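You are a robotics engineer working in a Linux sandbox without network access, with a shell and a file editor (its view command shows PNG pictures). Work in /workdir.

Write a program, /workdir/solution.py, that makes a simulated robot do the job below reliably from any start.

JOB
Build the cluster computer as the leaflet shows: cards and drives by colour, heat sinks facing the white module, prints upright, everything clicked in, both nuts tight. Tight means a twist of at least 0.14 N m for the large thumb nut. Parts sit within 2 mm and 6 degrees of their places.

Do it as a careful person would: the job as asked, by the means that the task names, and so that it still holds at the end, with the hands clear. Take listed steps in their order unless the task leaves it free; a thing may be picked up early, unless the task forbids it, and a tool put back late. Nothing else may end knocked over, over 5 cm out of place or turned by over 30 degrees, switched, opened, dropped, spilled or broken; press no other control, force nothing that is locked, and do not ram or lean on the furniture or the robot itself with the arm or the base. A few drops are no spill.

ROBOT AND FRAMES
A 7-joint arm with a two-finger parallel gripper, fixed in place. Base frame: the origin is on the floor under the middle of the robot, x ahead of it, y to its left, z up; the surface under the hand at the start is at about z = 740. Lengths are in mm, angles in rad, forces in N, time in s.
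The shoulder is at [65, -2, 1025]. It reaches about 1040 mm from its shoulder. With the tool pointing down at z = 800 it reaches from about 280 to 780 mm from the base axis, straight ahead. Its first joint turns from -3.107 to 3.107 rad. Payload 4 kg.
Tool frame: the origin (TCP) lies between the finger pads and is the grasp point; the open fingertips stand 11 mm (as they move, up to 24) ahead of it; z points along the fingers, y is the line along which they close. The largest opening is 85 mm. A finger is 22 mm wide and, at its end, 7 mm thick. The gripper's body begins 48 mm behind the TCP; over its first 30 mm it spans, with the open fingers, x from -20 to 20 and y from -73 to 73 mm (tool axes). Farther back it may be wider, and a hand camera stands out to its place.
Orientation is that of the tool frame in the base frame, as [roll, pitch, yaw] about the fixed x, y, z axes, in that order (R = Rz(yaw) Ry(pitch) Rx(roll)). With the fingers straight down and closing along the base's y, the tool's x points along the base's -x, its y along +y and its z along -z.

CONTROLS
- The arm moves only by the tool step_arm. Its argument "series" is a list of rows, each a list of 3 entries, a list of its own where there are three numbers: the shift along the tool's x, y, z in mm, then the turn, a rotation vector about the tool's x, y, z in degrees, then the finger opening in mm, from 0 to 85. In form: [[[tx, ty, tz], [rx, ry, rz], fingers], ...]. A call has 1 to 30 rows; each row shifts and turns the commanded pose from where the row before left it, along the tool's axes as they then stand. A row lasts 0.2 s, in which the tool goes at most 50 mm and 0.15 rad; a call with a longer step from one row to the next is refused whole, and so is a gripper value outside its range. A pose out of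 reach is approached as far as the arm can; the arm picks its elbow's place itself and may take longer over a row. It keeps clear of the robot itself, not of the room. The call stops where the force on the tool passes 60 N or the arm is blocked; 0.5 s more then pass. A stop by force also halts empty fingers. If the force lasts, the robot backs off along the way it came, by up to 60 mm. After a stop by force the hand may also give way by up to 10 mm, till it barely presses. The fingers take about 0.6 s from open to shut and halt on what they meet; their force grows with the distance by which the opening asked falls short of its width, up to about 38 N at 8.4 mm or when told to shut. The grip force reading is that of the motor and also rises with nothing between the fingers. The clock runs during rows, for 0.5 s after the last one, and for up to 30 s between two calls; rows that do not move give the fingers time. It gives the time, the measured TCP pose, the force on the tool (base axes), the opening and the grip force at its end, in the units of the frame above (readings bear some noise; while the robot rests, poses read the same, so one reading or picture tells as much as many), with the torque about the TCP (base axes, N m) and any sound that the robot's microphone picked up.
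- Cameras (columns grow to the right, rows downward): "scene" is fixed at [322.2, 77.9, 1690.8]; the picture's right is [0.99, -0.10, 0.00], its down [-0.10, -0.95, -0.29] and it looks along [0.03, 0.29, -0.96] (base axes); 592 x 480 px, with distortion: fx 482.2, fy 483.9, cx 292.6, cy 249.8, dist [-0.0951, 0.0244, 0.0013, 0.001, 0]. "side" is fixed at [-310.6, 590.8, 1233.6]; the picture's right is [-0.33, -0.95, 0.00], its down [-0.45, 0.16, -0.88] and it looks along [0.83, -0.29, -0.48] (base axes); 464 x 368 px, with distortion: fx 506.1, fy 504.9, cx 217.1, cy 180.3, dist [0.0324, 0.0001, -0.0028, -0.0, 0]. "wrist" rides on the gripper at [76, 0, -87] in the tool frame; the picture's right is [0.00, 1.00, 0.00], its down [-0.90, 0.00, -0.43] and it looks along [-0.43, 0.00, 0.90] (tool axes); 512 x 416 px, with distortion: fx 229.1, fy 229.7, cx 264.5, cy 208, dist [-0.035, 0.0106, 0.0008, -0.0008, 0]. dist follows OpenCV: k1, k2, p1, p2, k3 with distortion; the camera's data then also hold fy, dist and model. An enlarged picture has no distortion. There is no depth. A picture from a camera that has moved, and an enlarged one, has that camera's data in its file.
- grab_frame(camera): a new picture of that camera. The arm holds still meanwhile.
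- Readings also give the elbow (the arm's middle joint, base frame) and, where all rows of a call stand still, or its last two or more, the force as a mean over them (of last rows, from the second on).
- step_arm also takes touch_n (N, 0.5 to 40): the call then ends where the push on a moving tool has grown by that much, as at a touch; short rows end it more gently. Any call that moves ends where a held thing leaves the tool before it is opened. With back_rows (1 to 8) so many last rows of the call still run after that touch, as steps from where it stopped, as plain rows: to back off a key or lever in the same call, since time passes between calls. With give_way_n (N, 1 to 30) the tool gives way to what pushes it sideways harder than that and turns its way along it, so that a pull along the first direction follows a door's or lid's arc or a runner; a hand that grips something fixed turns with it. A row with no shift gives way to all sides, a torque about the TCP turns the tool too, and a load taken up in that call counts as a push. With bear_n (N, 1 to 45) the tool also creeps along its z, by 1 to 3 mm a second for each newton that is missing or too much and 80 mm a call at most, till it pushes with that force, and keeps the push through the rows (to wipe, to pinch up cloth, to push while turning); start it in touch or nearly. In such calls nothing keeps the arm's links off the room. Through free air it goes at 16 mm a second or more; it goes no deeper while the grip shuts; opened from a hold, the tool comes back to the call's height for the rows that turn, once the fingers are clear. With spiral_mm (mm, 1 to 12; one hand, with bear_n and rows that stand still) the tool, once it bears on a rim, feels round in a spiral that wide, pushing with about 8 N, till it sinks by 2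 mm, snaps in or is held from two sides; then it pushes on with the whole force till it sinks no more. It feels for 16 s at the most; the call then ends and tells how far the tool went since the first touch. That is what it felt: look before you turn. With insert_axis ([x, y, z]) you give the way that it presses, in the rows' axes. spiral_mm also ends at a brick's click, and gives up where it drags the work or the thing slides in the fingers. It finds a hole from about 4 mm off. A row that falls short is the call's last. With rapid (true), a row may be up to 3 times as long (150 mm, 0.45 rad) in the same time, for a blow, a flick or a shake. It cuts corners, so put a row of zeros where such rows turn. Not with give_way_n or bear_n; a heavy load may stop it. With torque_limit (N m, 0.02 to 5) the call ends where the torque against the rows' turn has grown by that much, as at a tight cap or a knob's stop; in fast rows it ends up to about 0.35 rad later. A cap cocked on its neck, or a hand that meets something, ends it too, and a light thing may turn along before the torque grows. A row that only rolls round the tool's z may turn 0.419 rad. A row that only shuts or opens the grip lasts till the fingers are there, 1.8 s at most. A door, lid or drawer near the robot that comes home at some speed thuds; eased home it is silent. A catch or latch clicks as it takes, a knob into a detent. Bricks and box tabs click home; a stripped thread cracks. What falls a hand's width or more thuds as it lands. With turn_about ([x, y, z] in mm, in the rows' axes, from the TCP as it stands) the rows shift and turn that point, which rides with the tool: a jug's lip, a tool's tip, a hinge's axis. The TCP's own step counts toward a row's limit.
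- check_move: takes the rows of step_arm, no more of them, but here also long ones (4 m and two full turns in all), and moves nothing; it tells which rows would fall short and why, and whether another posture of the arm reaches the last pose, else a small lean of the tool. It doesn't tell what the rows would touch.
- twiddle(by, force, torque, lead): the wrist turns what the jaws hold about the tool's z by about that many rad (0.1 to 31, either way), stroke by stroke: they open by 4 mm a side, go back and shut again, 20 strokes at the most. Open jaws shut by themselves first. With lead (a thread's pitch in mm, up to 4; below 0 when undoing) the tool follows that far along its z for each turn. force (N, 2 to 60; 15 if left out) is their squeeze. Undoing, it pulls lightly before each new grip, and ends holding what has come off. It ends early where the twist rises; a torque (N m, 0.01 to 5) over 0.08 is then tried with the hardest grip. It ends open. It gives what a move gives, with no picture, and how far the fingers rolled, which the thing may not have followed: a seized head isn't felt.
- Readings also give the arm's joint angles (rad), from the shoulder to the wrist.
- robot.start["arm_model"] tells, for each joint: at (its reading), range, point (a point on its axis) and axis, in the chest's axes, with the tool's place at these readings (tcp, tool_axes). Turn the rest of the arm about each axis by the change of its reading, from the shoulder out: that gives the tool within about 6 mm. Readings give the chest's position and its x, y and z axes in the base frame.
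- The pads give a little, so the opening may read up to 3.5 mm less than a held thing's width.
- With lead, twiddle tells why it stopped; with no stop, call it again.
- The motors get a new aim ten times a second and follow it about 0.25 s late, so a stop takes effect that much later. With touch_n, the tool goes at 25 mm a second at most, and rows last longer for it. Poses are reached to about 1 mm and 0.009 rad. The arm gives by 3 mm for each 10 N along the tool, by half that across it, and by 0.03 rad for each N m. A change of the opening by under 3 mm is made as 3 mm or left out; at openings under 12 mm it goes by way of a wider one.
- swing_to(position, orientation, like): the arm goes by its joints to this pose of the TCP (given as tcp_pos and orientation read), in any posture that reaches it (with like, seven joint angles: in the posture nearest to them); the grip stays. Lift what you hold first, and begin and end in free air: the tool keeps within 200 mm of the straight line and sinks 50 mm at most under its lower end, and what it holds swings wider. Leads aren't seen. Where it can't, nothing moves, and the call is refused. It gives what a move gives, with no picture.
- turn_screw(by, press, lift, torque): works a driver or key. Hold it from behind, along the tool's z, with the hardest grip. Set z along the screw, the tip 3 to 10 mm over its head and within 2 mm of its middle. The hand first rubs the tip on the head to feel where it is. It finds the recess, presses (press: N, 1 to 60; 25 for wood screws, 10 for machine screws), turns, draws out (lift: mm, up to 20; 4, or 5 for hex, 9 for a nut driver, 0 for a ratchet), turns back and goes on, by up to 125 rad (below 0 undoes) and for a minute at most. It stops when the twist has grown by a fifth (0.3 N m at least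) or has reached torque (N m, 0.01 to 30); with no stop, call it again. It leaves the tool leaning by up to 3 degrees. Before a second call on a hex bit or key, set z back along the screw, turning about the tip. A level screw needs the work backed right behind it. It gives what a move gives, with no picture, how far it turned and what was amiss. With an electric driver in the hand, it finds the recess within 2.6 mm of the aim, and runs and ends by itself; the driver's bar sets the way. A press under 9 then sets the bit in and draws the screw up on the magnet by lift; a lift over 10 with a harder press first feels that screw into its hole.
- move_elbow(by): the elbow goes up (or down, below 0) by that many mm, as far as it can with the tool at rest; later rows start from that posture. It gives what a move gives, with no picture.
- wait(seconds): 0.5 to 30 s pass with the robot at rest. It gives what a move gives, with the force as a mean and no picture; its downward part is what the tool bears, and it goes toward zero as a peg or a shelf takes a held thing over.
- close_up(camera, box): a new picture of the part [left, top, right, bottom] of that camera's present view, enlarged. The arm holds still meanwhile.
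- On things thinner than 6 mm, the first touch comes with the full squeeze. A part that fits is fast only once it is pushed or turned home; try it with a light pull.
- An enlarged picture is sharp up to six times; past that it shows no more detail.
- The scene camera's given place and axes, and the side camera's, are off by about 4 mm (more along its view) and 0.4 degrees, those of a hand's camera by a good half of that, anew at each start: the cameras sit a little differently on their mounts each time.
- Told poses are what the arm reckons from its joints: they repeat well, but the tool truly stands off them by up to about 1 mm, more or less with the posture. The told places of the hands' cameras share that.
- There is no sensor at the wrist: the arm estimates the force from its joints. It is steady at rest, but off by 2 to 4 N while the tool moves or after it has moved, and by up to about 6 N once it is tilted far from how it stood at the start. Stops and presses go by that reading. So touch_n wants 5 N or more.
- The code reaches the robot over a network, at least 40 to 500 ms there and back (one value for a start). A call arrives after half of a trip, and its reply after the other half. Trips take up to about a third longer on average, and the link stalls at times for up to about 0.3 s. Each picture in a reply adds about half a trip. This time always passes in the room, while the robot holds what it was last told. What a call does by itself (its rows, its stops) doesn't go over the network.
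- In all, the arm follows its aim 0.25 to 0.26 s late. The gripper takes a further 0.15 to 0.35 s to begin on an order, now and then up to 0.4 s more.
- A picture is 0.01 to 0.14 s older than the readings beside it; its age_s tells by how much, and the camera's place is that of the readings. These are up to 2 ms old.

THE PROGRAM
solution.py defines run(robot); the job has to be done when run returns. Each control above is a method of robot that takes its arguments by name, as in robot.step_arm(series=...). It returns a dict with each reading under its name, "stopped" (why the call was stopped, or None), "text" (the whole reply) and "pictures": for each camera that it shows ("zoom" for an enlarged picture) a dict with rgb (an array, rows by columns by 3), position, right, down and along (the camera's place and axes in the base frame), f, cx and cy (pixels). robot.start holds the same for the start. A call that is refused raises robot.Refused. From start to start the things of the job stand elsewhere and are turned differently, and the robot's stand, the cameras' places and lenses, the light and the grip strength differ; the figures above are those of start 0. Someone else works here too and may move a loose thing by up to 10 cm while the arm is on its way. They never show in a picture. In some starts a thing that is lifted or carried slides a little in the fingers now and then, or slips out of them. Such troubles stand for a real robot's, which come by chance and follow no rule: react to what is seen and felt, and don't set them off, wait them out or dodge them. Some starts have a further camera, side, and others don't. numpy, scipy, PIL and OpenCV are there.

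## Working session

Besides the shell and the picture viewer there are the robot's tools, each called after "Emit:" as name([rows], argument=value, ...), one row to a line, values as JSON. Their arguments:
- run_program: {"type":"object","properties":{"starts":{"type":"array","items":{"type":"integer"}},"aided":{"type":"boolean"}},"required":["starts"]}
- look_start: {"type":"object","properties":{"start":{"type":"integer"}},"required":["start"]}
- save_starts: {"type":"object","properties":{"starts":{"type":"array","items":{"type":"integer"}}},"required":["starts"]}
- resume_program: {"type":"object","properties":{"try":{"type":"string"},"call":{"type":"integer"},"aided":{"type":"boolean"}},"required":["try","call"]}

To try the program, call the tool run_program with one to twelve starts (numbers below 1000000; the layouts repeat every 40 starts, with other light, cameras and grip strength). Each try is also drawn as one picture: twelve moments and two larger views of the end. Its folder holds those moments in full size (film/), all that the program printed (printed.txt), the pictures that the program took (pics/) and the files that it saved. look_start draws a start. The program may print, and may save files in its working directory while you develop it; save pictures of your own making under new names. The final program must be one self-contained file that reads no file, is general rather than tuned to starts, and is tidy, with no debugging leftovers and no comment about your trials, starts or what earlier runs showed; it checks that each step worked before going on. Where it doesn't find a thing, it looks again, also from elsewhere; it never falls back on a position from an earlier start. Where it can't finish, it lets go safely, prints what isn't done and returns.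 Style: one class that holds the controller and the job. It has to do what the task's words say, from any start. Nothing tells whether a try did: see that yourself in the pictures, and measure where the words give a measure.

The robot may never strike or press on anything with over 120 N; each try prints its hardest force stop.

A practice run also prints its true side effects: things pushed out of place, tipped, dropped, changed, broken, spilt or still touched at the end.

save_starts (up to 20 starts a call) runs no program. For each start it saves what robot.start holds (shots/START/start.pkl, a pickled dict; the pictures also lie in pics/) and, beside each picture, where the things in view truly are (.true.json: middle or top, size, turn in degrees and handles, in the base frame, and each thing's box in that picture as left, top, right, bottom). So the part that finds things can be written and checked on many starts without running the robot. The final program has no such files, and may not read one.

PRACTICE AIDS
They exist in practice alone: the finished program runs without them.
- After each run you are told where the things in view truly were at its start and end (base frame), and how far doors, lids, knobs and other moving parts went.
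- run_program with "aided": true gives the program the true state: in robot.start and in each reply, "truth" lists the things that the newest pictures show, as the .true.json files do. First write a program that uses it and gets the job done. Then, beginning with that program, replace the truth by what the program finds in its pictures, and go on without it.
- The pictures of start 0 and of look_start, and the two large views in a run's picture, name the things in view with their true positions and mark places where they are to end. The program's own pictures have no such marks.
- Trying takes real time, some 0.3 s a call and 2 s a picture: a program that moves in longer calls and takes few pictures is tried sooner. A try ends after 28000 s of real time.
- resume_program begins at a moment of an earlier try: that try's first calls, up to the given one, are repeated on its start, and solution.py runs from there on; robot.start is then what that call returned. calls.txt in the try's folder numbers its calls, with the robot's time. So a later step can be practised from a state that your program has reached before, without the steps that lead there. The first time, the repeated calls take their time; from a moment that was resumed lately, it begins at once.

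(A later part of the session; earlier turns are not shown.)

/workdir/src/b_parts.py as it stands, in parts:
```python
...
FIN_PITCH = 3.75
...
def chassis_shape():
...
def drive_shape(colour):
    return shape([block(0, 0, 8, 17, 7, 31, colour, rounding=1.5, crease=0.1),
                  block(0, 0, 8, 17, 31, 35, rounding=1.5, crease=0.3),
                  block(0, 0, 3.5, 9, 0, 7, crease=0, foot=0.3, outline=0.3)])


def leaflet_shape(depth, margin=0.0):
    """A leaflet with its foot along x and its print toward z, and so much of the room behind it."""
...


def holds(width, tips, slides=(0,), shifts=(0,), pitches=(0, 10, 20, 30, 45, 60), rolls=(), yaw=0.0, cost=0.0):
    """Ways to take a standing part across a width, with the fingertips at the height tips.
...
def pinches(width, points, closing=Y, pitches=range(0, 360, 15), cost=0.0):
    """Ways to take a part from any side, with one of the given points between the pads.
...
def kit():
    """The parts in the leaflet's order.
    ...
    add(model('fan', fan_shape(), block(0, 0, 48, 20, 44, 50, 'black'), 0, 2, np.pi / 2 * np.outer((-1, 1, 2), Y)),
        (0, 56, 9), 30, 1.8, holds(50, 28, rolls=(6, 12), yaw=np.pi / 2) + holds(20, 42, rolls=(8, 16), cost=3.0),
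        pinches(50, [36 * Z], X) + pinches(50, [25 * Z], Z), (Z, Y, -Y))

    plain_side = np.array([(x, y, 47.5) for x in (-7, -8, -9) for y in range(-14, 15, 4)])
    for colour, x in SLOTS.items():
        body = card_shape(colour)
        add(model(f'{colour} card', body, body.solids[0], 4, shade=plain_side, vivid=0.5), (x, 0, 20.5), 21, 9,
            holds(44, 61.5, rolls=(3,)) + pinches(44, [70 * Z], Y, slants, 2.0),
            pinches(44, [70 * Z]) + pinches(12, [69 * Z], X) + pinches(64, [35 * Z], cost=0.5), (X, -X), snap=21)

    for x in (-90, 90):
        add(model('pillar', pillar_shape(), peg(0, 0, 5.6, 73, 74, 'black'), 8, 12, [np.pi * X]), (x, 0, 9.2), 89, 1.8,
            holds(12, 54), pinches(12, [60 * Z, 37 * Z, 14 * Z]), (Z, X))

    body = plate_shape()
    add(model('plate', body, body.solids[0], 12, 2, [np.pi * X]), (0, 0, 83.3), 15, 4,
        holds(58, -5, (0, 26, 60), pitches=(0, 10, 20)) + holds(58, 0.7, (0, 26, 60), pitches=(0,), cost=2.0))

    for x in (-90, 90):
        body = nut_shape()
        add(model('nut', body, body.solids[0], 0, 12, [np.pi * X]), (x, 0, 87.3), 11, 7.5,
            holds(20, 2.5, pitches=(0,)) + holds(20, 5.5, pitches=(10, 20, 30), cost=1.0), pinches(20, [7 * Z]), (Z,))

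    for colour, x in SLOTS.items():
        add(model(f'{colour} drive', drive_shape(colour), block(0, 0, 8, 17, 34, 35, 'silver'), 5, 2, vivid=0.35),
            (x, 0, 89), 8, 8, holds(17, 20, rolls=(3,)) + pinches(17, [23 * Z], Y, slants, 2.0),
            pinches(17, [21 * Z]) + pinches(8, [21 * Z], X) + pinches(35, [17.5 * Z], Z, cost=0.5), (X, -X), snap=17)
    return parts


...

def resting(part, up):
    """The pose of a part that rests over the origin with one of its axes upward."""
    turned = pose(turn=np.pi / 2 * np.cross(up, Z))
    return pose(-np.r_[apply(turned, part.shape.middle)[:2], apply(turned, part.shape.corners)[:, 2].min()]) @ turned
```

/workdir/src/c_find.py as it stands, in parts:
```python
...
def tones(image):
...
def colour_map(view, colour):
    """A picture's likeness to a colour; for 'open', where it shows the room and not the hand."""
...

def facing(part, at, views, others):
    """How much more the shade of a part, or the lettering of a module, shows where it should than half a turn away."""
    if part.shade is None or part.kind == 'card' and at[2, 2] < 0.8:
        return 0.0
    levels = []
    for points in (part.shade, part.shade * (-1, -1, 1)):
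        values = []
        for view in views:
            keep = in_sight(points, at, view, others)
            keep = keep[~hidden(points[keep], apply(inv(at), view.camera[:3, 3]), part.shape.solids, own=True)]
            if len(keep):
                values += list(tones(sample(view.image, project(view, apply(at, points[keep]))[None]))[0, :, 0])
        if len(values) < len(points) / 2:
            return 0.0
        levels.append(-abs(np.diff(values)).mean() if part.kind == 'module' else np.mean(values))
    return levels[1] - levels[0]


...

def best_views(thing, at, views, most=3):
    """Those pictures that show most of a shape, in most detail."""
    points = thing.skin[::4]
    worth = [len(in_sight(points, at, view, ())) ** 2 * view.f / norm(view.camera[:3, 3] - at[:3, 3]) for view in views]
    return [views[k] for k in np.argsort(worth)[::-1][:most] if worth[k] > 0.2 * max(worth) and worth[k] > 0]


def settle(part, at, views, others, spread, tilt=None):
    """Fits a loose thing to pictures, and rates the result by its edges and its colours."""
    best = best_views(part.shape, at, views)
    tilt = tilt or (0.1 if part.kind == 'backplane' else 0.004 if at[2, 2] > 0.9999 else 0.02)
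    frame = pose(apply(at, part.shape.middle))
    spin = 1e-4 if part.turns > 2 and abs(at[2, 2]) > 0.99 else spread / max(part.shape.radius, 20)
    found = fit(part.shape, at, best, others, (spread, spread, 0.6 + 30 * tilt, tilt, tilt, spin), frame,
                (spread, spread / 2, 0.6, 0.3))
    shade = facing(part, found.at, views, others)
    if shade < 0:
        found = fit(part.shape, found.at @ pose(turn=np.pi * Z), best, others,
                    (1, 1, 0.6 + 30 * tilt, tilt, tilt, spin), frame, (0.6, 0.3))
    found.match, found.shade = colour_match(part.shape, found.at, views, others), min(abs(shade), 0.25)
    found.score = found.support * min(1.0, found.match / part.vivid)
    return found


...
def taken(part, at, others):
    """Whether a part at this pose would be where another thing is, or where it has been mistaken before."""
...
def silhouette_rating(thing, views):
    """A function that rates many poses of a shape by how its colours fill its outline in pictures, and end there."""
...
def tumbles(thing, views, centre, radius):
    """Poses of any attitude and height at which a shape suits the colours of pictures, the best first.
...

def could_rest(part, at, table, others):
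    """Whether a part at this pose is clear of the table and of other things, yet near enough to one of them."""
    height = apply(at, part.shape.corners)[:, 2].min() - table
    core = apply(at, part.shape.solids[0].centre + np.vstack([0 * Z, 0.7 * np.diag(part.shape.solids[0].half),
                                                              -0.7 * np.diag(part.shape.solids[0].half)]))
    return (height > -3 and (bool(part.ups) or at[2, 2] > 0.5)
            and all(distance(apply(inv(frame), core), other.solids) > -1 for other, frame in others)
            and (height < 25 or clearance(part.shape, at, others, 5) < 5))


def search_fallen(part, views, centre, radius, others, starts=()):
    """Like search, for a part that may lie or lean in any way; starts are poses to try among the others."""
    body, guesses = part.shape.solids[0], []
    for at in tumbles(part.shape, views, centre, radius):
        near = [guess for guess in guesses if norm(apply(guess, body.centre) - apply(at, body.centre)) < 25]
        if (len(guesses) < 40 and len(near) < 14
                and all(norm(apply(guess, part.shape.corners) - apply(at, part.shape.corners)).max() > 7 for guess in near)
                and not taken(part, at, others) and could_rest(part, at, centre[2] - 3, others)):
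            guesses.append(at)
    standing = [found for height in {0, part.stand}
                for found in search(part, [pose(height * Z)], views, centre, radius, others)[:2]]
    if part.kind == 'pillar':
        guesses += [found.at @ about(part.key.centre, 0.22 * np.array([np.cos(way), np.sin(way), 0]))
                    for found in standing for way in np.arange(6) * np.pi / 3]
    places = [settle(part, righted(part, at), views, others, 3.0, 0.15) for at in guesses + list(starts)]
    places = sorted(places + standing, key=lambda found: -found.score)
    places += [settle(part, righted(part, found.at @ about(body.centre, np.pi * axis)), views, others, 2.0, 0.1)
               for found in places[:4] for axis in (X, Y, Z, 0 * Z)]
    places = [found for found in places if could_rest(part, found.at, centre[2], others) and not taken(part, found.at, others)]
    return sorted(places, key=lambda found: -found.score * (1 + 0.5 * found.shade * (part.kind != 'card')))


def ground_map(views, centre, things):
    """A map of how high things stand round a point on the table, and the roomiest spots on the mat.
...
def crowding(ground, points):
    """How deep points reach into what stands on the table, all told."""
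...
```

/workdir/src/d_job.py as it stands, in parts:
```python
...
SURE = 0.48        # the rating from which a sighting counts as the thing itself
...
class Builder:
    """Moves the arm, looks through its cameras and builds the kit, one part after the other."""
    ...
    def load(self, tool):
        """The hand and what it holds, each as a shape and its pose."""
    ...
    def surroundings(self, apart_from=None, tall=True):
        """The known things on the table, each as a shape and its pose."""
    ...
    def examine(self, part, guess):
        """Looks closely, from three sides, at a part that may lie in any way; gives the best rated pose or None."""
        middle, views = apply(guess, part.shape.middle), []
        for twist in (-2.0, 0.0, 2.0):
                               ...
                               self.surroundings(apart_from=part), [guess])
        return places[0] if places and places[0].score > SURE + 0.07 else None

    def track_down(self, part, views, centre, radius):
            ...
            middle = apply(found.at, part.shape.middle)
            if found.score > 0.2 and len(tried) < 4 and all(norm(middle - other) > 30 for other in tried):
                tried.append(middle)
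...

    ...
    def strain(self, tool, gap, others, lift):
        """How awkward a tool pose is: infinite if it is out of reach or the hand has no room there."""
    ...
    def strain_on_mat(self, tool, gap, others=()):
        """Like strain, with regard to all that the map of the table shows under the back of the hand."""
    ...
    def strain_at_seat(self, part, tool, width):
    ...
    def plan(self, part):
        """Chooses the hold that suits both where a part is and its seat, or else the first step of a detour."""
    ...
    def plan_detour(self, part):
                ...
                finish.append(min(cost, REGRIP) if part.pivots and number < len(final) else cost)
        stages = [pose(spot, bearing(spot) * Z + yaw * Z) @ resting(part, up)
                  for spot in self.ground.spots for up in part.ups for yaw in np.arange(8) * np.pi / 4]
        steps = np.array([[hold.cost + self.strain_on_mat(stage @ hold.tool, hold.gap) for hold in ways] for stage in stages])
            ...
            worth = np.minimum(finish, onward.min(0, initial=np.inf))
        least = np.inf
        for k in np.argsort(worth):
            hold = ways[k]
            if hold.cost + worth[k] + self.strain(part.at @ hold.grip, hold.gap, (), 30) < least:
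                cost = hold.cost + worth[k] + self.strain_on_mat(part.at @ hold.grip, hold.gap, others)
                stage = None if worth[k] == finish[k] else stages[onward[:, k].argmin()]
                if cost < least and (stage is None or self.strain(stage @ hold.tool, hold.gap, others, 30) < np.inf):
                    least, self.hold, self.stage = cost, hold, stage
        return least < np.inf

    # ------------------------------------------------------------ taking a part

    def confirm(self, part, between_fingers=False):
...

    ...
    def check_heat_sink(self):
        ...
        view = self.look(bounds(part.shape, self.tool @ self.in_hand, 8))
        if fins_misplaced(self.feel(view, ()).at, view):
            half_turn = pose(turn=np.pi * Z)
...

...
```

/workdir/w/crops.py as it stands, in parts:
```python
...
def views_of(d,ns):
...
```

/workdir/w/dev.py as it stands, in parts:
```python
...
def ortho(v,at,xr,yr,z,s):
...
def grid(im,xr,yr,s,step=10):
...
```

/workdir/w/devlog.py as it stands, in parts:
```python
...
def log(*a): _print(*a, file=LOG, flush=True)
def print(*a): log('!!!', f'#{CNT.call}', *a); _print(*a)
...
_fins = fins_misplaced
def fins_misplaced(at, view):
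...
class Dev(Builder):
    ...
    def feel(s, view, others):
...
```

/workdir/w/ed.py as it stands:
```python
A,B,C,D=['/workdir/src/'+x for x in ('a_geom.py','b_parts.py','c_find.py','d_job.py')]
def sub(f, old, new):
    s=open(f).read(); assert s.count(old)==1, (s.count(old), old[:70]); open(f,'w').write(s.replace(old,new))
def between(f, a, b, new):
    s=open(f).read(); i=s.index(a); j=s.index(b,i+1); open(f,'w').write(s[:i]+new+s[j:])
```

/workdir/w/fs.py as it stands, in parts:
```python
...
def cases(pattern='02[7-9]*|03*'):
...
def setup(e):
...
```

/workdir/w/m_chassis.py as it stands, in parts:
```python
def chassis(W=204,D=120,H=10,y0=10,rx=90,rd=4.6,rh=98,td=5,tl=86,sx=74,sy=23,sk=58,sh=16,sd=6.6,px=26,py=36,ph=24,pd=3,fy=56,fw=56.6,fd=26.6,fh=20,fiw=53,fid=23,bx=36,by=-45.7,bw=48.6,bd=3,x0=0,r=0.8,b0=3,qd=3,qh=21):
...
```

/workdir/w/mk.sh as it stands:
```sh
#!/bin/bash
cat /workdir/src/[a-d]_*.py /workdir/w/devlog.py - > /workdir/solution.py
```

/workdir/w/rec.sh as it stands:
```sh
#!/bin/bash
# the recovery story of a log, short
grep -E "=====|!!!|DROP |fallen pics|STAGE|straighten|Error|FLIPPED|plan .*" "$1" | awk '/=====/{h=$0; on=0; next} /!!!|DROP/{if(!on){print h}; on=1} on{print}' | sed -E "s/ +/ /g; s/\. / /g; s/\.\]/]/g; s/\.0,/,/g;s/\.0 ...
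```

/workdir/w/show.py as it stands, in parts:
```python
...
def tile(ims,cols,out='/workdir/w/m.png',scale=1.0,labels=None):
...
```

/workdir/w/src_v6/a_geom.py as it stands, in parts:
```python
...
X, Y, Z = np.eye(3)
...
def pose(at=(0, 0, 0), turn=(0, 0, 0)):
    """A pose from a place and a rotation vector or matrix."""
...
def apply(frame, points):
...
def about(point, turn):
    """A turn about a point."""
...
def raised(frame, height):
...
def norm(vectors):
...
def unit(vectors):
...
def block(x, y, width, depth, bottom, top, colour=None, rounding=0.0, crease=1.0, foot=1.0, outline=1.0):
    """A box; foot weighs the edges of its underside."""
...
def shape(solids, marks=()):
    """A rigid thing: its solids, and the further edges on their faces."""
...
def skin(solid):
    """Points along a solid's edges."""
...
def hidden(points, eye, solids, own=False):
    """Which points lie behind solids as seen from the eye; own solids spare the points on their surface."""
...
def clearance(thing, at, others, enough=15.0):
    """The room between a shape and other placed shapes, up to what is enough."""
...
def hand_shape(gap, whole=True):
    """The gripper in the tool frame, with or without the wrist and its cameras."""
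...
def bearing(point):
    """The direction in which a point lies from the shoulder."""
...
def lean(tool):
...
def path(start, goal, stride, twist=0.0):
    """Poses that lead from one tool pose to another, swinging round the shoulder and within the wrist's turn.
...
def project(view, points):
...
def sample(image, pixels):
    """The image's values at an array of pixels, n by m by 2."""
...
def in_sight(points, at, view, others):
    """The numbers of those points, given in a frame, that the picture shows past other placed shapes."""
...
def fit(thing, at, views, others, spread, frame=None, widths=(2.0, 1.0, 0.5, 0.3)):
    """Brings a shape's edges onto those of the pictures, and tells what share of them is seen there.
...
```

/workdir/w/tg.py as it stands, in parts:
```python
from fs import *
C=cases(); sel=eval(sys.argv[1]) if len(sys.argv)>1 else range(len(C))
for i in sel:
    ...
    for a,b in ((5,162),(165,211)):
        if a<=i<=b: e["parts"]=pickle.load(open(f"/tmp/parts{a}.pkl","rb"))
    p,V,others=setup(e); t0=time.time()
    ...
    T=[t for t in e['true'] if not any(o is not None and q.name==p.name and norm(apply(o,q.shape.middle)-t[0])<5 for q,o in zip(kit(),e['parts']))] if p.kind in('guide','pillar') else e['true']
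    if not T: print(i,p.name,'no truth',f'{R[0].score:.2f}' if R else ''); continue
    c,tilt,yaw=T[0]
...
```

```bash
cd /workdir; bash w/rec.sh runs/028_start15/log.txt 130 | awk '/^ +[0-9]+-[0-9]+ /{n++; if(n>2) next} /!!!|=====|plan/{n=0} {print}' | awk '/=====/{c=0} {c++; if(c<13) print}'; cat > w/t21.py <<'E'
from fs import *
C=cases('028*'); ims=[];L=[]
want={('028_start0',290),('028_start5',259),('028_start14',253),('028_start14',1015)}
for e in C:
    if (e['run'],e['views'][0]) in want or (e['run']=='028_start15' and e['starts'] and not any(l.startswith('15 '+e['name']) for l in L)):
        for v in views_of(e['run'],e['views'])[:3]: ims.append(cv2.resize(np.clip(v.rgb*1.2,0,255).astype(np.uint8),(250,203))); L.append(f"{e['run'][9:]} {e['name']} {v.n}")
tile(ims,6,labels=L)
E
cd w; python3 t21.py
```

```text
===== 9 blue card
DROP blue card row 0
!!! #161 blue card: DROPPED
  165-172 0.62 (0.62/0.97) [467 264 752] up [-0.96 -0.26 -0 ] TRUE []
  174-178 0.61 (0.61/0.99) [467 264 752] up [-0.97 -0.25 0.01] TRUE []
!!! #217 blue card: the hand has no room to take it
  221-228 0.64 (0.64/0.98) [467 264 752] up [-0.97 -0.25 -0.02] TRUE []
  230-234 0.60 (0.60/0.99) [467 264 752] up [-0.97 -0.25 0 ] TRUE []
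!!! #254 blue card: the hand has no room to take it
  260-267 0.65 (0.65/0.97) [467 265 752] up [-0.97 -0.25 -0.03] TRUE []
  269-273 0.59 (0.59/0.99) [467 264 752] up [-0.97 -0.25 0.01] TRUE []
!!! #293 blue card: the hand has no room to take it
===== 15 red drive
DROP red drive row 0
!!! #408 red drive: DROPPED
  412-419 0.74 (0.74/0.96) [ 487 -109 744] up [-0.99 0.05 -0.11] TRUE [([486, -109, 744], 90, 21)]
  421-425 0.69 (0.69/0.92) [ 487 -110 744] up [-1 -0.03 0.01] TRUE [([486, -109, 744], 90, 21)]
 plan 35 [-18.96 -5.5 17.5 ] cost 1.10 [ -0.26 439.47 763.28 0.02 -0.02 0.4 ] along [ 1 0 -0] STAGE [576 287 744] up [-1 0 0] lean
  457-461 0.70 (0.70/0.95) [576 287 745] up [-0.99 -0.15 0.01] TRUE [([575, 287, 744], 90, 118
 plan 35 [-19.96 -0 17.5 ] cost 0.90 [ 0.5 540.88 764.63 0.01 -0.15 -0.01] along [ 1 0 -0] STAGE [576 287 744] up [-1 0 0] lean 0
  475-479 0.70 (0.70/0.94) [576 287 745] up [0.99 0.17 0 ] TRUE [([575, 287, 744], 90, 118
 plan 35 [18.96 5.5 17.5 ] cost 1.10 [ 0.51 540.15 764.79 0 -0.17 -0.01] along [-1 -0 0] STAGE [576 287 744] up [1 0 0] lean 0
  493-497 0.71 (0.71/0.94) [575 286 745] up [0.99 0.17 0.02] TRUE [([574, 287, 744], 90, 119
 plan 35 [18.96 5.5 17.5 ] cost 1.10 [ 0.5 538.73 764.73 0.02 -0.17 0.01] along [-1 -0 0] STAGE [576 287 744] up [1 0 0] lean 0
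===== 16 yellow drive
DROP yellow drive row 2
!!! #788 yellow drive: DROPPED
  792-799 0.70 (0.70/0.93) [ 491 -121 748] up [ 0.77 -0.62 0.16] TRUE [([491, -121, 744], 90, -123)]
  801-805 0.72 (0.72/0.96) [ 492 -121 745] up [-0.99 -0.16 -0 ] TRUE [([491, -121, 744], 90, -123)]
!!! #823 yellow drive: the hand has no room to take it
  827-834 0.71 (0.71/0.96) [ 494 -124 748] up [-0.75 -0.64 0.18] TRUE [([491, -121, 744], 90, -123)]
  836-840 0.73 (0.73/0.96) [ 492 -121 745] up [-0.98 -0.18 -0.01] TRUE [([491, -121, 744], 90, -123)]
!!! #840 yellow drive: the hand has no room to take it
  844-851 0.70 (0.70/0.95) [ 494 -124 748] up [-0.74 -0.65 0.18] TRUE [([491, -121, 744], 90, -123)]
  853-857 0.72 (0.72/0.96) [ 492 -121 745] up [0.98 0.18 0.01] TRUE [([491, -121, 744], 90, -123)]
!!! #857 yellow drive: the hand has no room to take it
===== 17 green drive
DROP green drive row 2
!!! #941 green drive: DROPPED
  945-952 0.44 (0.44/0.82) [466 108 837] up [0.41 0.9 0.12] TRUE [([420, -41, 748], 90, -81)]
  954-958 0.58 (0.58/0.67) [446 108 776] up [-0.88 -0.39 0.26] TRUE [([420, -41, 748], 90, -81)]
!!! #976 green drive: the hand has no room to take it
  982-989 0.65 (0.65/0.45) [454 112 810] up [ 0.99 -0.03 0.12] TRUE [([420, -41, 748], 90, -81)]
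  991-995 0.65 (0.65/0.46) [464 99 792] up [0.99 0.09 0.14] TRUE [([420, -41, 748], 90, -81)]
 plan 17 [ 0 0 44.13] cost 0.00 [ 0.75 475.05 864.6 -0.84 0.53 -2.45] along [ 0 -0 -1] 
!!! #1018 green drive: it is not where it was seen
  1022-1029 0.67 (0.67/0.70) [446 101 766] up [ 0.99 -0.15 0.06] TRUE [([420, -41, 748], 90, -81)]
  1031-1035 0.60 (0.60/0.66) [446 110 770] up [ 0.95 -0.26 0.2 ] TRUE [([420, -41, 748], 90, -81)]
```

View /workdir/w/m.png

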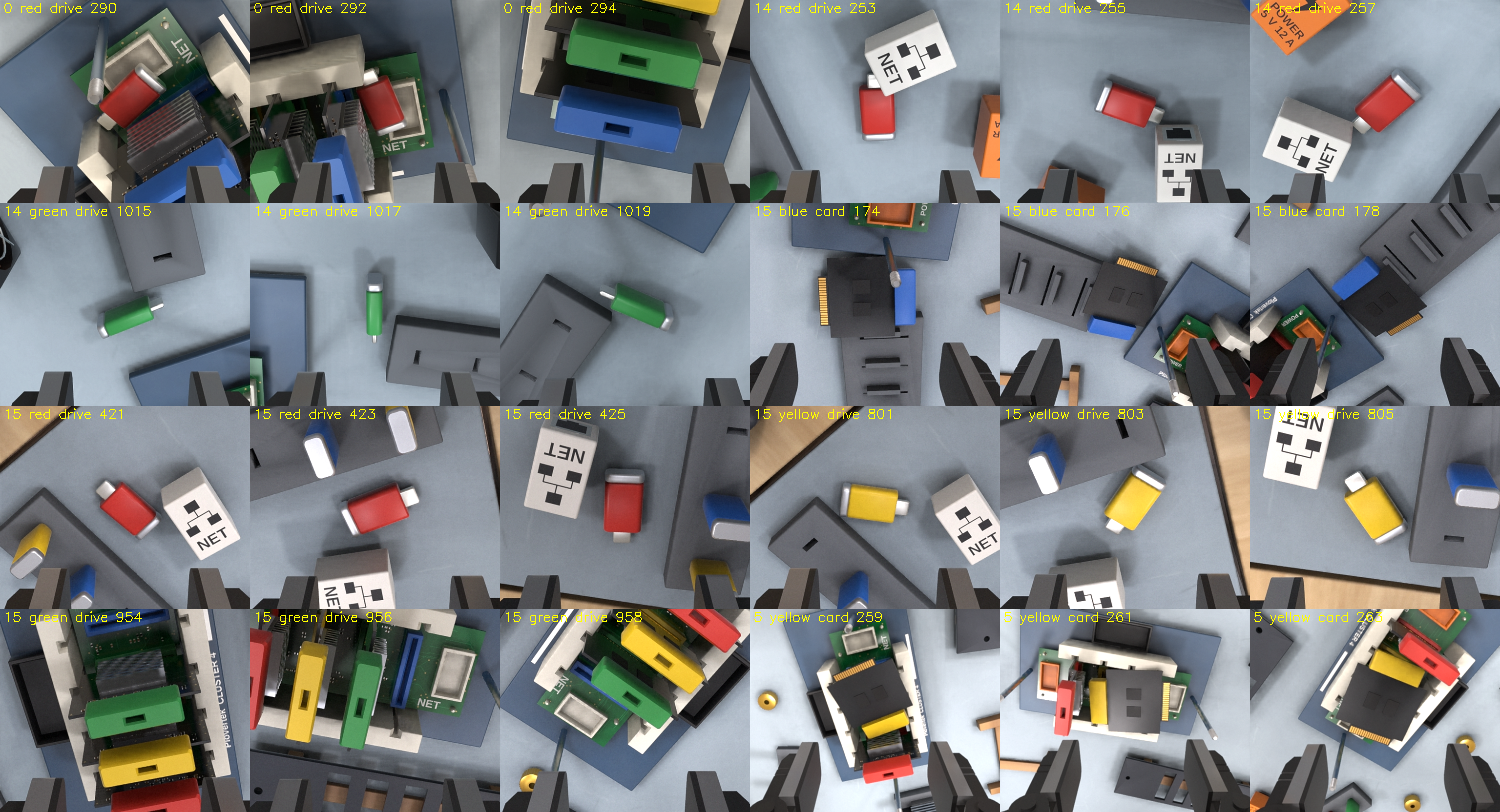

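```bash
cd /workdir/w; cat > t22.py <<'E'
from fs import *
C=cases('028*'); ims=[]
def get(run,n): return [e for e in C if e['run']==run and e['views'][0]==n][0]
for run,n,up in (('028_start14',253,None),('028_start14',1059,None),('028_start15',801,None)):
    e=get(run,n); p,V,others=setup(e); at=e['best']; k=np.argmax(abs(at[2,:3])); u=np.sign(at[2,k])*np.eye(3)[k]
    r=resting(p,u); yaw=np.arctan2(at[1,2],at[0,2])-np.arctan2(r[1,2],r[0,2]); m=apply(at,p.shape.middle); lv=pose([m[0],m[1],740],yaw*Z)@r
    f=fit(p.shape,lv,V,others,(2,2,.3,.001,.001,.1),pose(m)); print(n,u,f.support,f.at[:3,3])
    fr=f.at@pose(turn=np.array([[0,0,1],[0,1,0],[-1,0,0]]) if k==0 else np.array([[0,1,0],[0,0,1],[1,0,0]]))
    for v in V:
        zz=np.sign(fr[2,2]); im=ortho(v,fr,(-40,40) ,(-14,14),zz*(3.0 if k==0 else 7.5),8); xr=(-40,40)
        im=grid(np.clip(im*1.2,0,255).astype(np.uint8),xr,(-14,14),8,5); ims.append(im[:,:360] if k==0 else im[:,280:])
tile(ims,3)
e=get('028_start14',1015); p,V,others=setup(e); T=tumbles(p.shape,V,e['centre'],e['radius']); true=get('028_start14',1059)['best']
rate=silhouette_rating(p.shape,V); b=p.shape.solids[0]
print('true',rate(apply(true,b.centre)[None],true[None,:3,:3]), settle(p,true,V,others,2.0,0.1).score, could_rest(p,true,740,others), taken(p,true,others))
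for at in T[:200:20]: print(rate(apply(at,b.centre)[None],at[None,:3,:3]),apply(at,b.centre),at[2,:3])
E
python3 t22.py
```

```text
253 [1. 0. 0.] 0.661614500446696 [395.86 370.3  743.98]
1059 [0. 1. 0.] 0.6594033838961871 [411.34 466.4  748.61]
801 [-1. -0. -0.] 0.6835338650375414 [ 480.15 -108.02  744.1 ]
true [0.57] 0.6923414269953017 True False
[0.6] [423.11 480.54 751.9 ] [ 0.98 -0.17 -0.07]
[0.59] [422.69 480.62 751.86] [-0.97  0.24  0.1 ]
[0.59] [423.35 480.42 752.36] [-0.84 -0.54  0.1 ]
[0.59] [423.73 480.17 752.25] [ 0.98  0.18 -0.02]
[0.59] [422.99 480.22 752.84] [-0.79 -0.59 -0.18]
[0.58] [422.65 480.61 752.56] [-0.68  0.74  0.02]
[0.58] [422.   480.59 752.75] [0.78 0.62 0.06]
[0.58] [423.48 479.6  754.18] [ 0.95 -0.28 -0.11]
[0.57] [423.5  480.83 749.41] [-0.97  0.06  0.22]
[0.55] [421.06 480.68 757.25] [-0.99 -0.14  0.03]
```

View /workdir/w/m.png

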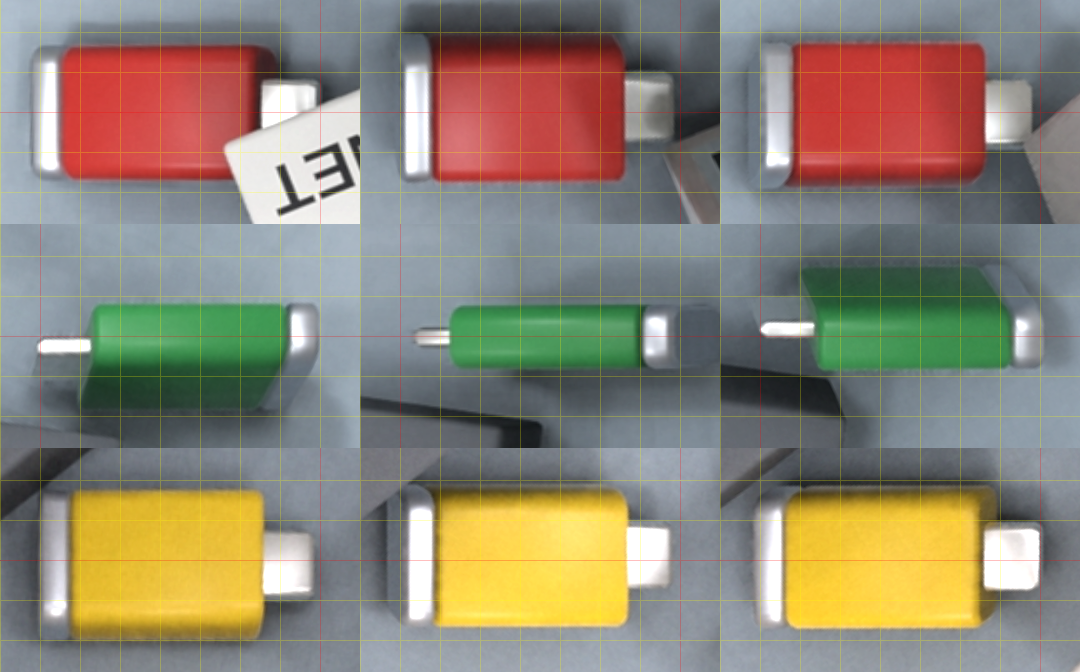

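```bash
cd /workdir/w; cat > e3.py <<'E'
from ed import *
sub(B,"block(0, 0, 3.5, 9, 0, 7, crease=0, foot=0.3, outline=0.3)","block(0, 0, 2, 8, 0, 7, crease=0, foot=0.3, outline=0.3)")
s=open(B).read(); i=s.index("def resting(")
open(B,'w').write(s[:i]+'''def resting(part, at, up, table):
    """The pose next to a given one in which a part rests on the table with one of its directions upward."""
    axis = np.cross(at[:3, :3] @ up, Z)
    at = about(apply(at, part.shape.middle), unit(axis) * np.arctan2(norm(axis), at[2, :3] @ up)) @ at
    return raised(at, table - apply(at, part.shape.corners)[:, 2].min())
''')
sub(B,'''            holds(44, 61.5, rolls=(3,)) + pinches(44, [70 * Z], Y, slants, 2.0),
            pinches(44, [70 * Z]) + pinches(12, [69 * Z], X) + pinches(64, [35 * Z], cost=0.5), (X, -X), snap=21)''',
'''            holds(44, 61.5, rolls=(3,)) + pinches(44, [70 * Z], Y, slants, 2.0),
            pinches(44, [70 * Z, 64 * Z]) + pinches(12, [69 * Z], X) + pinches(64, np.outer((18, 35, 52), Z), cost=0.5),
            (unit(X + 0.087 * Z), unit(-X - 0.11 * Z)), snap=21)''')
sub(B,'''            (x, 0, 89), 8, 8, holds(17, 20, rolls=(3,)) + pinches(17, [23 * Z], Y, slants, 2.0),
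            pinches(17, [21 * Z]) + pinches(8, [21 * Z], X) + pinches(35, [17.5 * Z], Z, cost=0.5), (X, -X), snap=17)''',
'''            (x, 0, 89), 8, 8,
            holds(17, 20, rolls=(3,)) + pinches(17, [23 * Z], Y, slants, 2.0) + pinches(8, [23 * Z], X, slants, 2.0),
            pinches(17, np.outer((11, 21, 31), Z)) + pinches(8, [21 * Z], X) + pinches(35, [17.5 * Z], Z, cost=0.5),
            (X, Y), snap=17)''')
between(C,"def facing","def best_views",'''def fin_evidence(at, view):
    """Over zero where a card shows stripes just if its heat sink faces the camera; zero where the picture can't tell."""
    eye = apply(inv(at), view.camera[:3, 3]) - 38 * Z
    if abs(unit(eye)[0]) < 0.35 or view.f / norm(eye) < 1.8:
        return 0.0
    side, heights = np.sign(eye[0]), np.arange(31, 46, 0.3)
    points = np.array([[(10 * side, y, z) for y in range(-12, 13)] for z in heights])
    levels = tones(sample(view.image, project(view, apply(at, points))))[..., 0].mean(1)
    levels -= np.polyval(np.polyfit(heights, levels, 2), heights)
    return side * min(abs(np.mean(levels * np.exp(2j * np.pi * heights / FIN_PITCH))) - 0.02, 0.02)


def facing(part, at, views, others):
    """How much more a part's shade, lettering or fins show where they should than half a turn away."""
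    if part.shade is None:
        return 0.0
    if part.kind == 'card' and at[2, 2] < 0.8:
        return sum(fin_evidence(at, view) for view in views if len(in_sight(38 * Z[None], at, view, others)))
    levels = []
    for points in (part.shade, part.shade * (-1, -1, 1)):
        values = []
        for view in views:
            keep = in_sight(points, at, view, others)
            keep = keep[~hidden(points[keep], apply(inv(at), view.camera[:3, 3]), part.shape.solids, own=True)]
            if len(keep):
                values += list(tones(sample(view.image, project(view, apply(at, points[keep]))[None]))[0, :, 0])
        if len(values) < len(points) / 2:
            return 0.0
        levels.append(-abs(np.diff(values)).mean() if part.kind == 'module' else np.mean(values))
    return levels[1] - levels[0]


''')
sub(C,"0.004 if at[2, 2] > 0.9999 else 0.02)","0.004 if abs(at[2, :3]).max() > 0.9999 else 0.02)")
sub(C,"found.score = found.support * min(1.0, found.match / part.vivid)","found.score = found.support * min(1.0, found.match / (part.vivid if at[2, 2] > 0.8 else 0.85))")
sub(C,'''    places = [found for found in places if could_rest(part, found.at, centre[2], others) and not taken(part, found.at, others)]
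''','''    lying = []
    for found, up in product(sorted(places, key=lambda found: -found.score)[:12], part.ups):
        at = resting(part, found.at, up, centre[2])
        if (abs(found.at[2, :3] @ up) > 0.3 or part.kind == 'drive') and abs(apply(at - found.at, body.centre)[2]) < 9:
            if all(norm(apply(at - other, part.shape.corners)).max() > 3 for other in lying):
                lying.append(at)
    for at in lying:
        places.append(settle(part, at, views, others, 3.0, 0.004))
        places[-1].at = raised(places[-1].at, centre[2] - apply(places[-1].at, part.shape.corners)[:, 2].min())
        places[-1].score *= 1.08
    places = [found for found in places if could_rest(part, found.at, centre[2], others) and not taken(part, found.at, others)]
''')
sub(D,"        if fins_misplaced(self.feel(view, ()).at, view):","        if fin_evidence(self.feel(view, ()).at, view) < 0:")
sub(D,'''        stages = [pose(spot, bearing(spot) * Z + yaw * Z) @ resting(part, up)
''','''        stages = [resting(part, pose(spot, (bearing(spot) + yaw) * Z) @ pose(-part.shape.middle), up, self.table - 0.5)
''')
sub('/workdir/w/devlog.py',open('/workdir/w/devlog.py').read()[open('/workdir/w/devlog.py').read().index("_fins = "):open('/workdir/w/devlog.py').read().index("KEEP = ")],'''_fins = fin_evidence
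def fin_evidence(at, view):
    r = _fins(at, view)
    if sys._getframe(1).f_code.co_name == 'check_heat_sink': log(f'    fins pic{view.n} {r:.3f}', 'FLIPPED' if r < 0 else '')
    return r
''')
E
python3 e3.py; sed -i "s/^C=cases(); /C=cases(os.environ.get('RUNS','027*')); /; s/^from fs import \*/from fs import *\nimport os/; s/        if a<=i<=b: e/        if a<=i<=b and e['run'][:3]=='027': e/" tg.py; python3 - <<'E'
from fs import *
C=cases('028*')
for i,e in enumerate(C):
    if (e['run'][9:],e['views'][0]) in {('0',220),('0',229),('0',309),('0',355),('0',395),('0',430),('0',487),('0',529),('0',666),('0',675),('0',676),('5',131),('5',189),('5',259),('14',253),('14',1006),('14',1015),('14',1076),('14',1136),('15',174),('15',792),('15',945),('15',954),('15',991),('15',1031)}: print(i,end=',')
E
```

```text
3,4,10,14,18,22,27,29,36,37,44,86,87,92,98,128,176,190,191,193,198,233,237,239,
```

```bash
cd /workdir/w; export OMP_NUM_THREADS=1 OPENBLAS_NUM_THREADS=1 RUNS='028*'; sed -i "s/f'shade {R\[0\].shade:.2f} z .*true yaw {yaw}',/f'up {R[0].at[2,:3].round(2)}',/; s/    if not T: print(i,p.name,'no truth',f'{R\[0\].score:.2f}' if R else ''); continue/    if not T or not R: print(i,p.name,'no truth',(f'{R[0].score:.2f}',R[0].at[2,:3]) if R else ''); continue/" tg.py; timeout 570 python3 tg.py '[3,4,10,14,18,22,27,29,36,37,44,86]' > tg_out.txt 2>&1 & timeout 570 python3 tg.py '[87,92,98,128,176,190,191,193,198,233,237,239]' > tf_c2.txt 2>&1; wait; cat tg_out.txt tf_c2.txt
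```

```text
3 rt0 220 red drive r220 t90 d19 FAIL good 0.60 err 2.6 3 near 0.71 2 27 far 0.26 up [0.77 0.44 0.46] 10s
4 rt0 229 red drive r40 t90 d1 ok   good 0.72 err 1.6 3 near 0.56 3 8 far 0.51 up [0.97 0.24 0.05] 9s
10 rt0 309 red drive r40 t90 d1 ok   good 0.71 err 2.1 1 near 0.61 4 7 far 0.38 up [-0.98 -0.21  0.02] 7s
14 rt0 355 red drive r40 t90 d1 ok   good 0.64 err 2.7 4 near 0.59 3 7 far 0.35 up [ 0.99 -0.12 -0.08] 7s
18 rt0 395 red drive r40 t90 d96 FAIL good -  far 0.37 up [-0.95 -0.21 -0.21] 8s
22 rt0 430 red drive r40 t90 d95 FAIL good -  far 0.52 up [-0.25 -0.87  0.44] 5s
27 rt0 487 yellow drive r40 t90 d1 ok   good 0.69 err 1.4 0 near 0.61 5 2  up [ 1. -0.  0.] 7s
29 rt0 529 yellow drive r40 t90 d1 ok   good 0.76 err 0.7 0 near 0.39 5 0  up [ 1.  0. -0.] 10s
36 rt0 666 green drive r220 t0 d1 ok   good 0.68 err 0.9 1 near 0.17 4 173 far 0.37 up [ 0.01 -0.01  1.  ] 10s
37 rt0 675 green drive r40 t0 d1 ok   good 0.67 err 1.0 1 near 0.48 5 0  up [0.   0.01 1.  ] 8s
44 t14 253 red drive r40 t90 d1 ok   good 0.73 err 1.4 0 near 0.54 3 14  up [ 1. -0. -0.] 7s
86 t14 1006 green drive r220 t90 d35 ok   good 0.65 err 3.0 0 near 0.45 5 0 far 0.10 up [-0.  1. -0.] 9s
87 t14 1015 green drive r40 t90 d3 ok   good 0.74 err 0.5 0 near 0.33 4 13 far 0.02 up [-0.  1.  0.] 8s
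92 t14 1076 green drive r40 t90 d3 ok   good 0.74 err 0.6 0 near 0.32 3 13  up [-0.  1.  0.] 10s
98 t14 1136 green drive r40 t90 d142 FAIL good -  far 0.41 up [-0.98  0.15  0.1 ] 8s
128 blue card no truth ('0.61', array([-0.97, -0.25,  0.01]))
176 t15 792 yellow drive r220 t90 d40 FAIL good 0.70 err 4.1 6 near 0.70 4 9 far 0.39 up [-0.77  0.62  0.16] 13s
190 t15 945 green drive r220 t90 d104 FAIL good -  far 0.42 up [0.42 0.9  0.12] 8s
191 t15 954 green drive r40 t90 d156 FAIL good -  far 0.56 up [ 0.89  0.38 -0.24] 7s
193 t15 991 green drive r40 t90 d157 FAIL good -  far 0.58 up [0.9  0.43 0.11] 8s
198 t15 1031 green drive r40 t90 d144 FAIL good -  far 0.62 up [0.74 0.22 0.64] 7s
233 rt5 131 yellow card r65 t97 d0 ok   good 0.58 err 0.4 1 near 0.46 6 10 far 0.34 up [-0.99  0.   -0.11] 18s
237 rt5 189 yellow card r65 t96 d2 ok   good 0.60 err 1.0 0 near 0.16 8 11 far 0.15 up [-0.99 -0.   -0.11] 13s
239 rt5 259 yellow card r65 t98 d1 ok   good 0.58 err 0.4 2 near 0.48 5 7 far 0.18 up [-0.99  0.06 -0.11] 11s
```

```bash
cd /workdir/w; export OMP_NUM_THREADS=1 OPENBLAS_NUM_THREADS=1; cat > e4.py <<'E'
from ed import *
sub(C,'''def could_rest(''','''def unexplained(view, colour, others):
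    """A copy of a picture in which a colour counts for little where known things account for it."""
    weight = np.ones(view.image.shape[:2], np.float32)
    solids = [(apply(at, solid.corners), solid.colour) for thing, at in others for solid in thing.solids]
    for corners, own in sorted(solids, key=lambda solid: solid[0][:, 2].max()):
        if apply(inv(view.camera), corners)[:, 2].min() > 20:
            cv2.fillConvexPoly(weight, cv2.convexHull(project(view, corners).astype(np.int32)),
                               0.3 if own == colour or (own, colour) == ('board', 'green') else 1.0)
    return SimpleNamespace(**{**vars(view), 'maps': {**view.maps, colour: colour_map(view, colour) * weight}})


def could_rest(''')
sub(C,'''    body, guesses = part.shape.solids[0], []
''','''    body, guesses = part.shape.solids[0], []
    views = [unexplained(view, body.colour, others) for view in views]
''')
sub(D,"places[0].score > SURE + 0.07 else None","places[0].score > SURE + 0.07 * (part.kind != 'card') else None")
sub(D,"all(norm(middle - other) > 30 for other in tried):","all(norm(middle - other) > 20 + part.shape.radius / 2 for other in tried):")
between(D,"        least = np.inf\n        for k in np.argsort(worth):","    # ------------------------------------------------------------ taking a part",'''        least = np.inf
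        for k, (spare, risk) in product(np.argsort(worth), ((10, 0.0), (5, 1.0))):
            hold, gap = ways[k], ways[k].width + spare
            tool, cost = part.at @ hold.grip, hold.cost + risk + worth[k]
            if cost + self.strain(tool, gap, (), 30) < least:
                cost += self.strain_on_mat(tool, gap, others)
                stage = None if worth[k] == finish[k] else stages[onward[:, k].argmin()]
                if cost < least and (stage is None or self.strain(stage @ hold.tool, gap, others, 30) < np.inf):
                    least, self.hold, self.stage, hold.gap = cost, hold, stage, gap
        return least < np.inf

''')
E
python3 e4.py; cat > tq.py <<'E'
# offline planner statistics
import os,sys,time
exec(open('/workdir/w/dev.py').read())
exec(compile(open('/workdir/src/d_job.py').read(),'d','exec'))
from crops import views_of
def builder(run,k):
    b=Builder.__new__(Builder); d=pickle.load(open(f'/workdir/runs/{run}/state_{k}.pkl','rb')); b.parts=kit(); b.chassis_shape=chassis_shape()
    for p,q in zip(b.parts,d.pop('_parts')): vars(p).update(q)
    b.leaflets=[(leaflet_shape(130,3),a) for a in d.pop('_leaflets')]; vars(b).update(d); b.held=None; b.snags=[]; b.stage=None
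    return b
def ground(run,b):
    V=views_of(run,range(12,30))
    for v in V: v.cover+=b.leaflets
    return ground_map(V,b.chassis[:3,3],b.surroundings())
def chain(b,p):
    out=[]
    for _ in range(6):
        try: b.plan(p)
        except Trouble: return out+['NONE']
        h=b.hold; s=f'{h.width}@{np.degrees(lean(p.at@h.grip)):.0f}({b.strain_on_mat(p.at@h.grip,h.gap)-2*lean(p.at@h.grip):.1f})'
        if b.stage is None: return out+[s+f'>seat{np.degrees(np.arccos(-h.tool[2,2])):.0f}({b.strain_at_seat(p,h.tool,h.width):.1f})']
        out.append(s+f'>{np.degrees(lean(b.stage@h.tool)):.0f}'); p.at=raised(b.stage,0.5)
    return out+['LOOP']
if __name__=='__main__':
  rng=np.random.default_rng(1)
  for run in sys.argv[2:]:
    for k in eval(sys.argv[1]):
        if not os.path.exists(f'/workdir/runs/{run}/state_{k}.pkl'): continue
        b=builder(run,k); p=b.parts[k]; home=p.at; p.at=None; b.ground=ground(run,b); p.pivots=False; p.upset=True
        if home is None: continue
        for _ in range(200):
            up=p.ups[rng.integers(len(p.ups))]; at=resting(p,pose(home[:3,3]+np.r_[rng.normal(0,35,2),0],rng.uniform(0,6.28)*Z),up,b.table)
            if clearance(p.shape,at,b.surroundings())>1 and crowding(b.ground,apply(at,p.shape.skin[::4]))<12*len(p.shape.skin[::4]): break
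        p.at=at; t0=time.time(); print(run[-3:],k,p.name,np.round(up,1),*chain(b,p),f'{time.time()-t0:.0f}s',flush=True)
E
timeout 280 python3 tq.py '[6,7,9,15,18]' 025_start268 025_start273 025_start279 > ta.txt 2>&1 & timeout 280 python3 tq.py '[7,8,9,16,17]' 025_start281 025_start284 025_start301 > tb.txt 2>&1; wait; cat ta.txt tb.txt; RUNS='028*' timeout 280 python3 tg.py '[190,191,193,198,22]'
```

```text
268 6 red card [1.  0.  0.1] 64@5(0.9)>5 44@40(0.1)>seat45(1.6) 19s
268 7 yellow card [-1.  -0.  -0.1] NONE 9s
268 9 blue card [-1.  -0.  -0.1] NONE 9s
268 15 red drive [1. 0. 0.] 17@0(0.0)>0 17@45(0.0)>seat45(2.0) 24s
273 6 red card [1.  0.  0.1] 44@5(1.1)>5 44@40(0.2)>seat45(1.6) 18s
273 7 yellow card [1.  0.  0.1] 64@5(0.0)>5 44@40(0.2)>seat45(1.6) 21s
273 9 blue card [-1.  -0.  -0.1] NONE 9s
273 15 red drive [1. 0. 0.] 35@0(0.0)>0 17@45(0.0)>seat45(2.0) 24s
273 18 blue drive [0. 1. 0.] 8@0(0.1)>0 8@60(0.1)>seat30(1.9) 21s
279 6 red card [-1.  -0.  -0.1] NONE 7s
279 7 yellow card [1.  0.  0.1] 44@40(0.0)>seat45(1.6) 7s
279 9 blue card [-1.  -0.  -0.1] NONE 6s
279 15 red drive [1. 0. 0.] 17@45(0.2)>seat45(2.1) 8s
279 18 blue drive [0. 1. 0.] 8@30(0.0)>seat60(3.3) 9s
281 7 yellow card [1.  0.  0.1] 44@40(0.0)>seat45(1.6) 9s
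281 8 green card [1.  0.  0.1] 44@40(0.0)>seat45(1.6) 9s
281 9 blue card [-1.  -0.  -0.1] NONE 8s
281 16 yellow drive [0. 1. 0.] 8@0(0.0)>0 8@60(0.3)>seat30(1.9) 21s
281 17 green drive [1. 0. 0.] 17@30(0.1)>seat60(3.0) 11s
284 7 yellow card [1.  0.  0.1] 44@5(0.0)>5 44@40(0.0)>seat45(1.6) 17s
284 8 green card [-1.  -0.  -0.1] NONE 9s
284 9 blue card [-1.  -0.  -0.1] NONE 8s
284 16 yellow drive [1. 0. 0.] 17@45(0.2)>seat45(2.1) 10s
284 17 green drive [0. 1. 0.] 8@45(0.2)>seat45(2.4) 11s
301 7 yellow card [-1.  -0.  -0.1] NONE 8s
301 8 green card [1.  0.  0.1] 44@55(0.5)>seat30(1.0) 8s
301 9 blue card [-1.  -0.  -0.1] NONE 8s
301 16 yellow drive [0. 1. 0.] 8@30(0.0)>seat60(3.0) 13s
190 t15 945 green drive r220 t90 d104 ok   good 0.74 err 1.2 0 near 0.31 6 13 far 0.20 up [0. 1. 0.] 7s
191 t15 954 green drive r40 t90 d156 FAIL good -  far 0.34 up [-0.99 -0.12  0.09] 6s
193 t15 991 green drive r40 t90 d157 FAIL good -  far 0.49 up [-0.  0.  1.] 5s
198 t15 1031 green drive r40 t90 d144 FAIL good -  far 0.55 up [ 0.01 -0.02  1.  ] 5s
22 rt0 430 red drive r40 t90 d95 FAIL good -  far 0.38 up [ 0.87 -0.27  0.41] 5s
```

```bash
cd /workdir/w; export OMP_NUM_THREADS=1 OPENBLAS_NUM_THREADS=1; cat > t23.py <<'E'
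exec(open('/workdir/w/tq.py').read().split("if __name__")[0])
for k in (6,7,9):
    b=builder('025_start279',k); p=b.parts[k]; O=b.surroundings(apart_from=p); seat=b.chassis@p.seat
    for pitch in (30,35,40,45,50,60):
        row=[]
        for lift in (0,8):
            W=[w for w in pinches(44,[70*Z],Y,(pitch,-pitch)) if w.tool[0,2]>0 and w.tool[2,0]>0]
            # lowest point of the hand when the card lies heat sink down
            lie=resting(p,np.eye(4),p.ups[1],0)
            row.append(' '.join(f"{min(clearance(hand_shape(g),raised(seat,lift)@w.tool,O) for g in (44,50)):.0f}"+('' if apply(lie@w.tool,hand_shape(54).corners)[:,2].min()>0.5 else 'x') for w in W))
        print(k,pitch,f'{np.degrees(lean(lie@W[0].tool)):.0f}',' | '.join(row))
E
python3 t23.py
```

```text
6 30 66 15x 15x 15x 15x 15x 15x | 15x 15x 15x 15x 15x 15x
6 35 61 15x 15x 15x 15x 15x 15x | 15x 15x 15x 15x 15x 15x
6 40 56 15x 15x 15x 15x 15x 15x | 15x 15x 15x 15x 15x 15x
6 45 51 15x 15x 15x 15x 15x 15x | 15x 15x 15x 15x 15x 15x
6 50 46 15x 15x 15x 15 15x 15 | 15x 15x 15x 15 15x 15
6 60 36 10x 10 15x 5 15x 3 | 15x 15 15x 12 15x 10
7 30 66 3x 3x 9x -0x 10x -0x | 7x 7x 13x 2x 14x 0x
7 35 61 2x 2x 7x 0x 9x -0x | 7x 7x 12x 1x 14x 0x
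7 40 56 0x 0x 6x -0x 7x -0x | 6x 6x 11x 0x 13x -0x
7 45 51 -0x -0x 4x -0x 6x -0x | 5x 5x 10x -0x 12x -0x
7 50 46 -0x -0x 3x -0 4x -0 | 3x 3x 9x -0 10x -0
7 60 36 -0x -0 -0x -0 1x -0 | 1x 1 6x -0 8x -0
9 30 66 3x 3x 9x -0x 10x -0x | 7x 7x 13x 2x 14x 0x
9 35 61 2x 2x 7x -0x 9x -0x | 7x 7x 12x 1x 14x -0x
9 40 56 0x 0x 6x -0x 7x -0x | 6x 6x 11x 0x 13x -0x
9 45 51 -0x -0x 4x -0x 6x -0x | 5x 5x 10x -0x 12x -0x
9 50 46 -0x -0x 3x -0 4x -0 | 3x 3x 9x -0 10x -0
9 60 36 -2x -0 -0x -6 1x -7 | 1x 1 6x -0 8x -0
```

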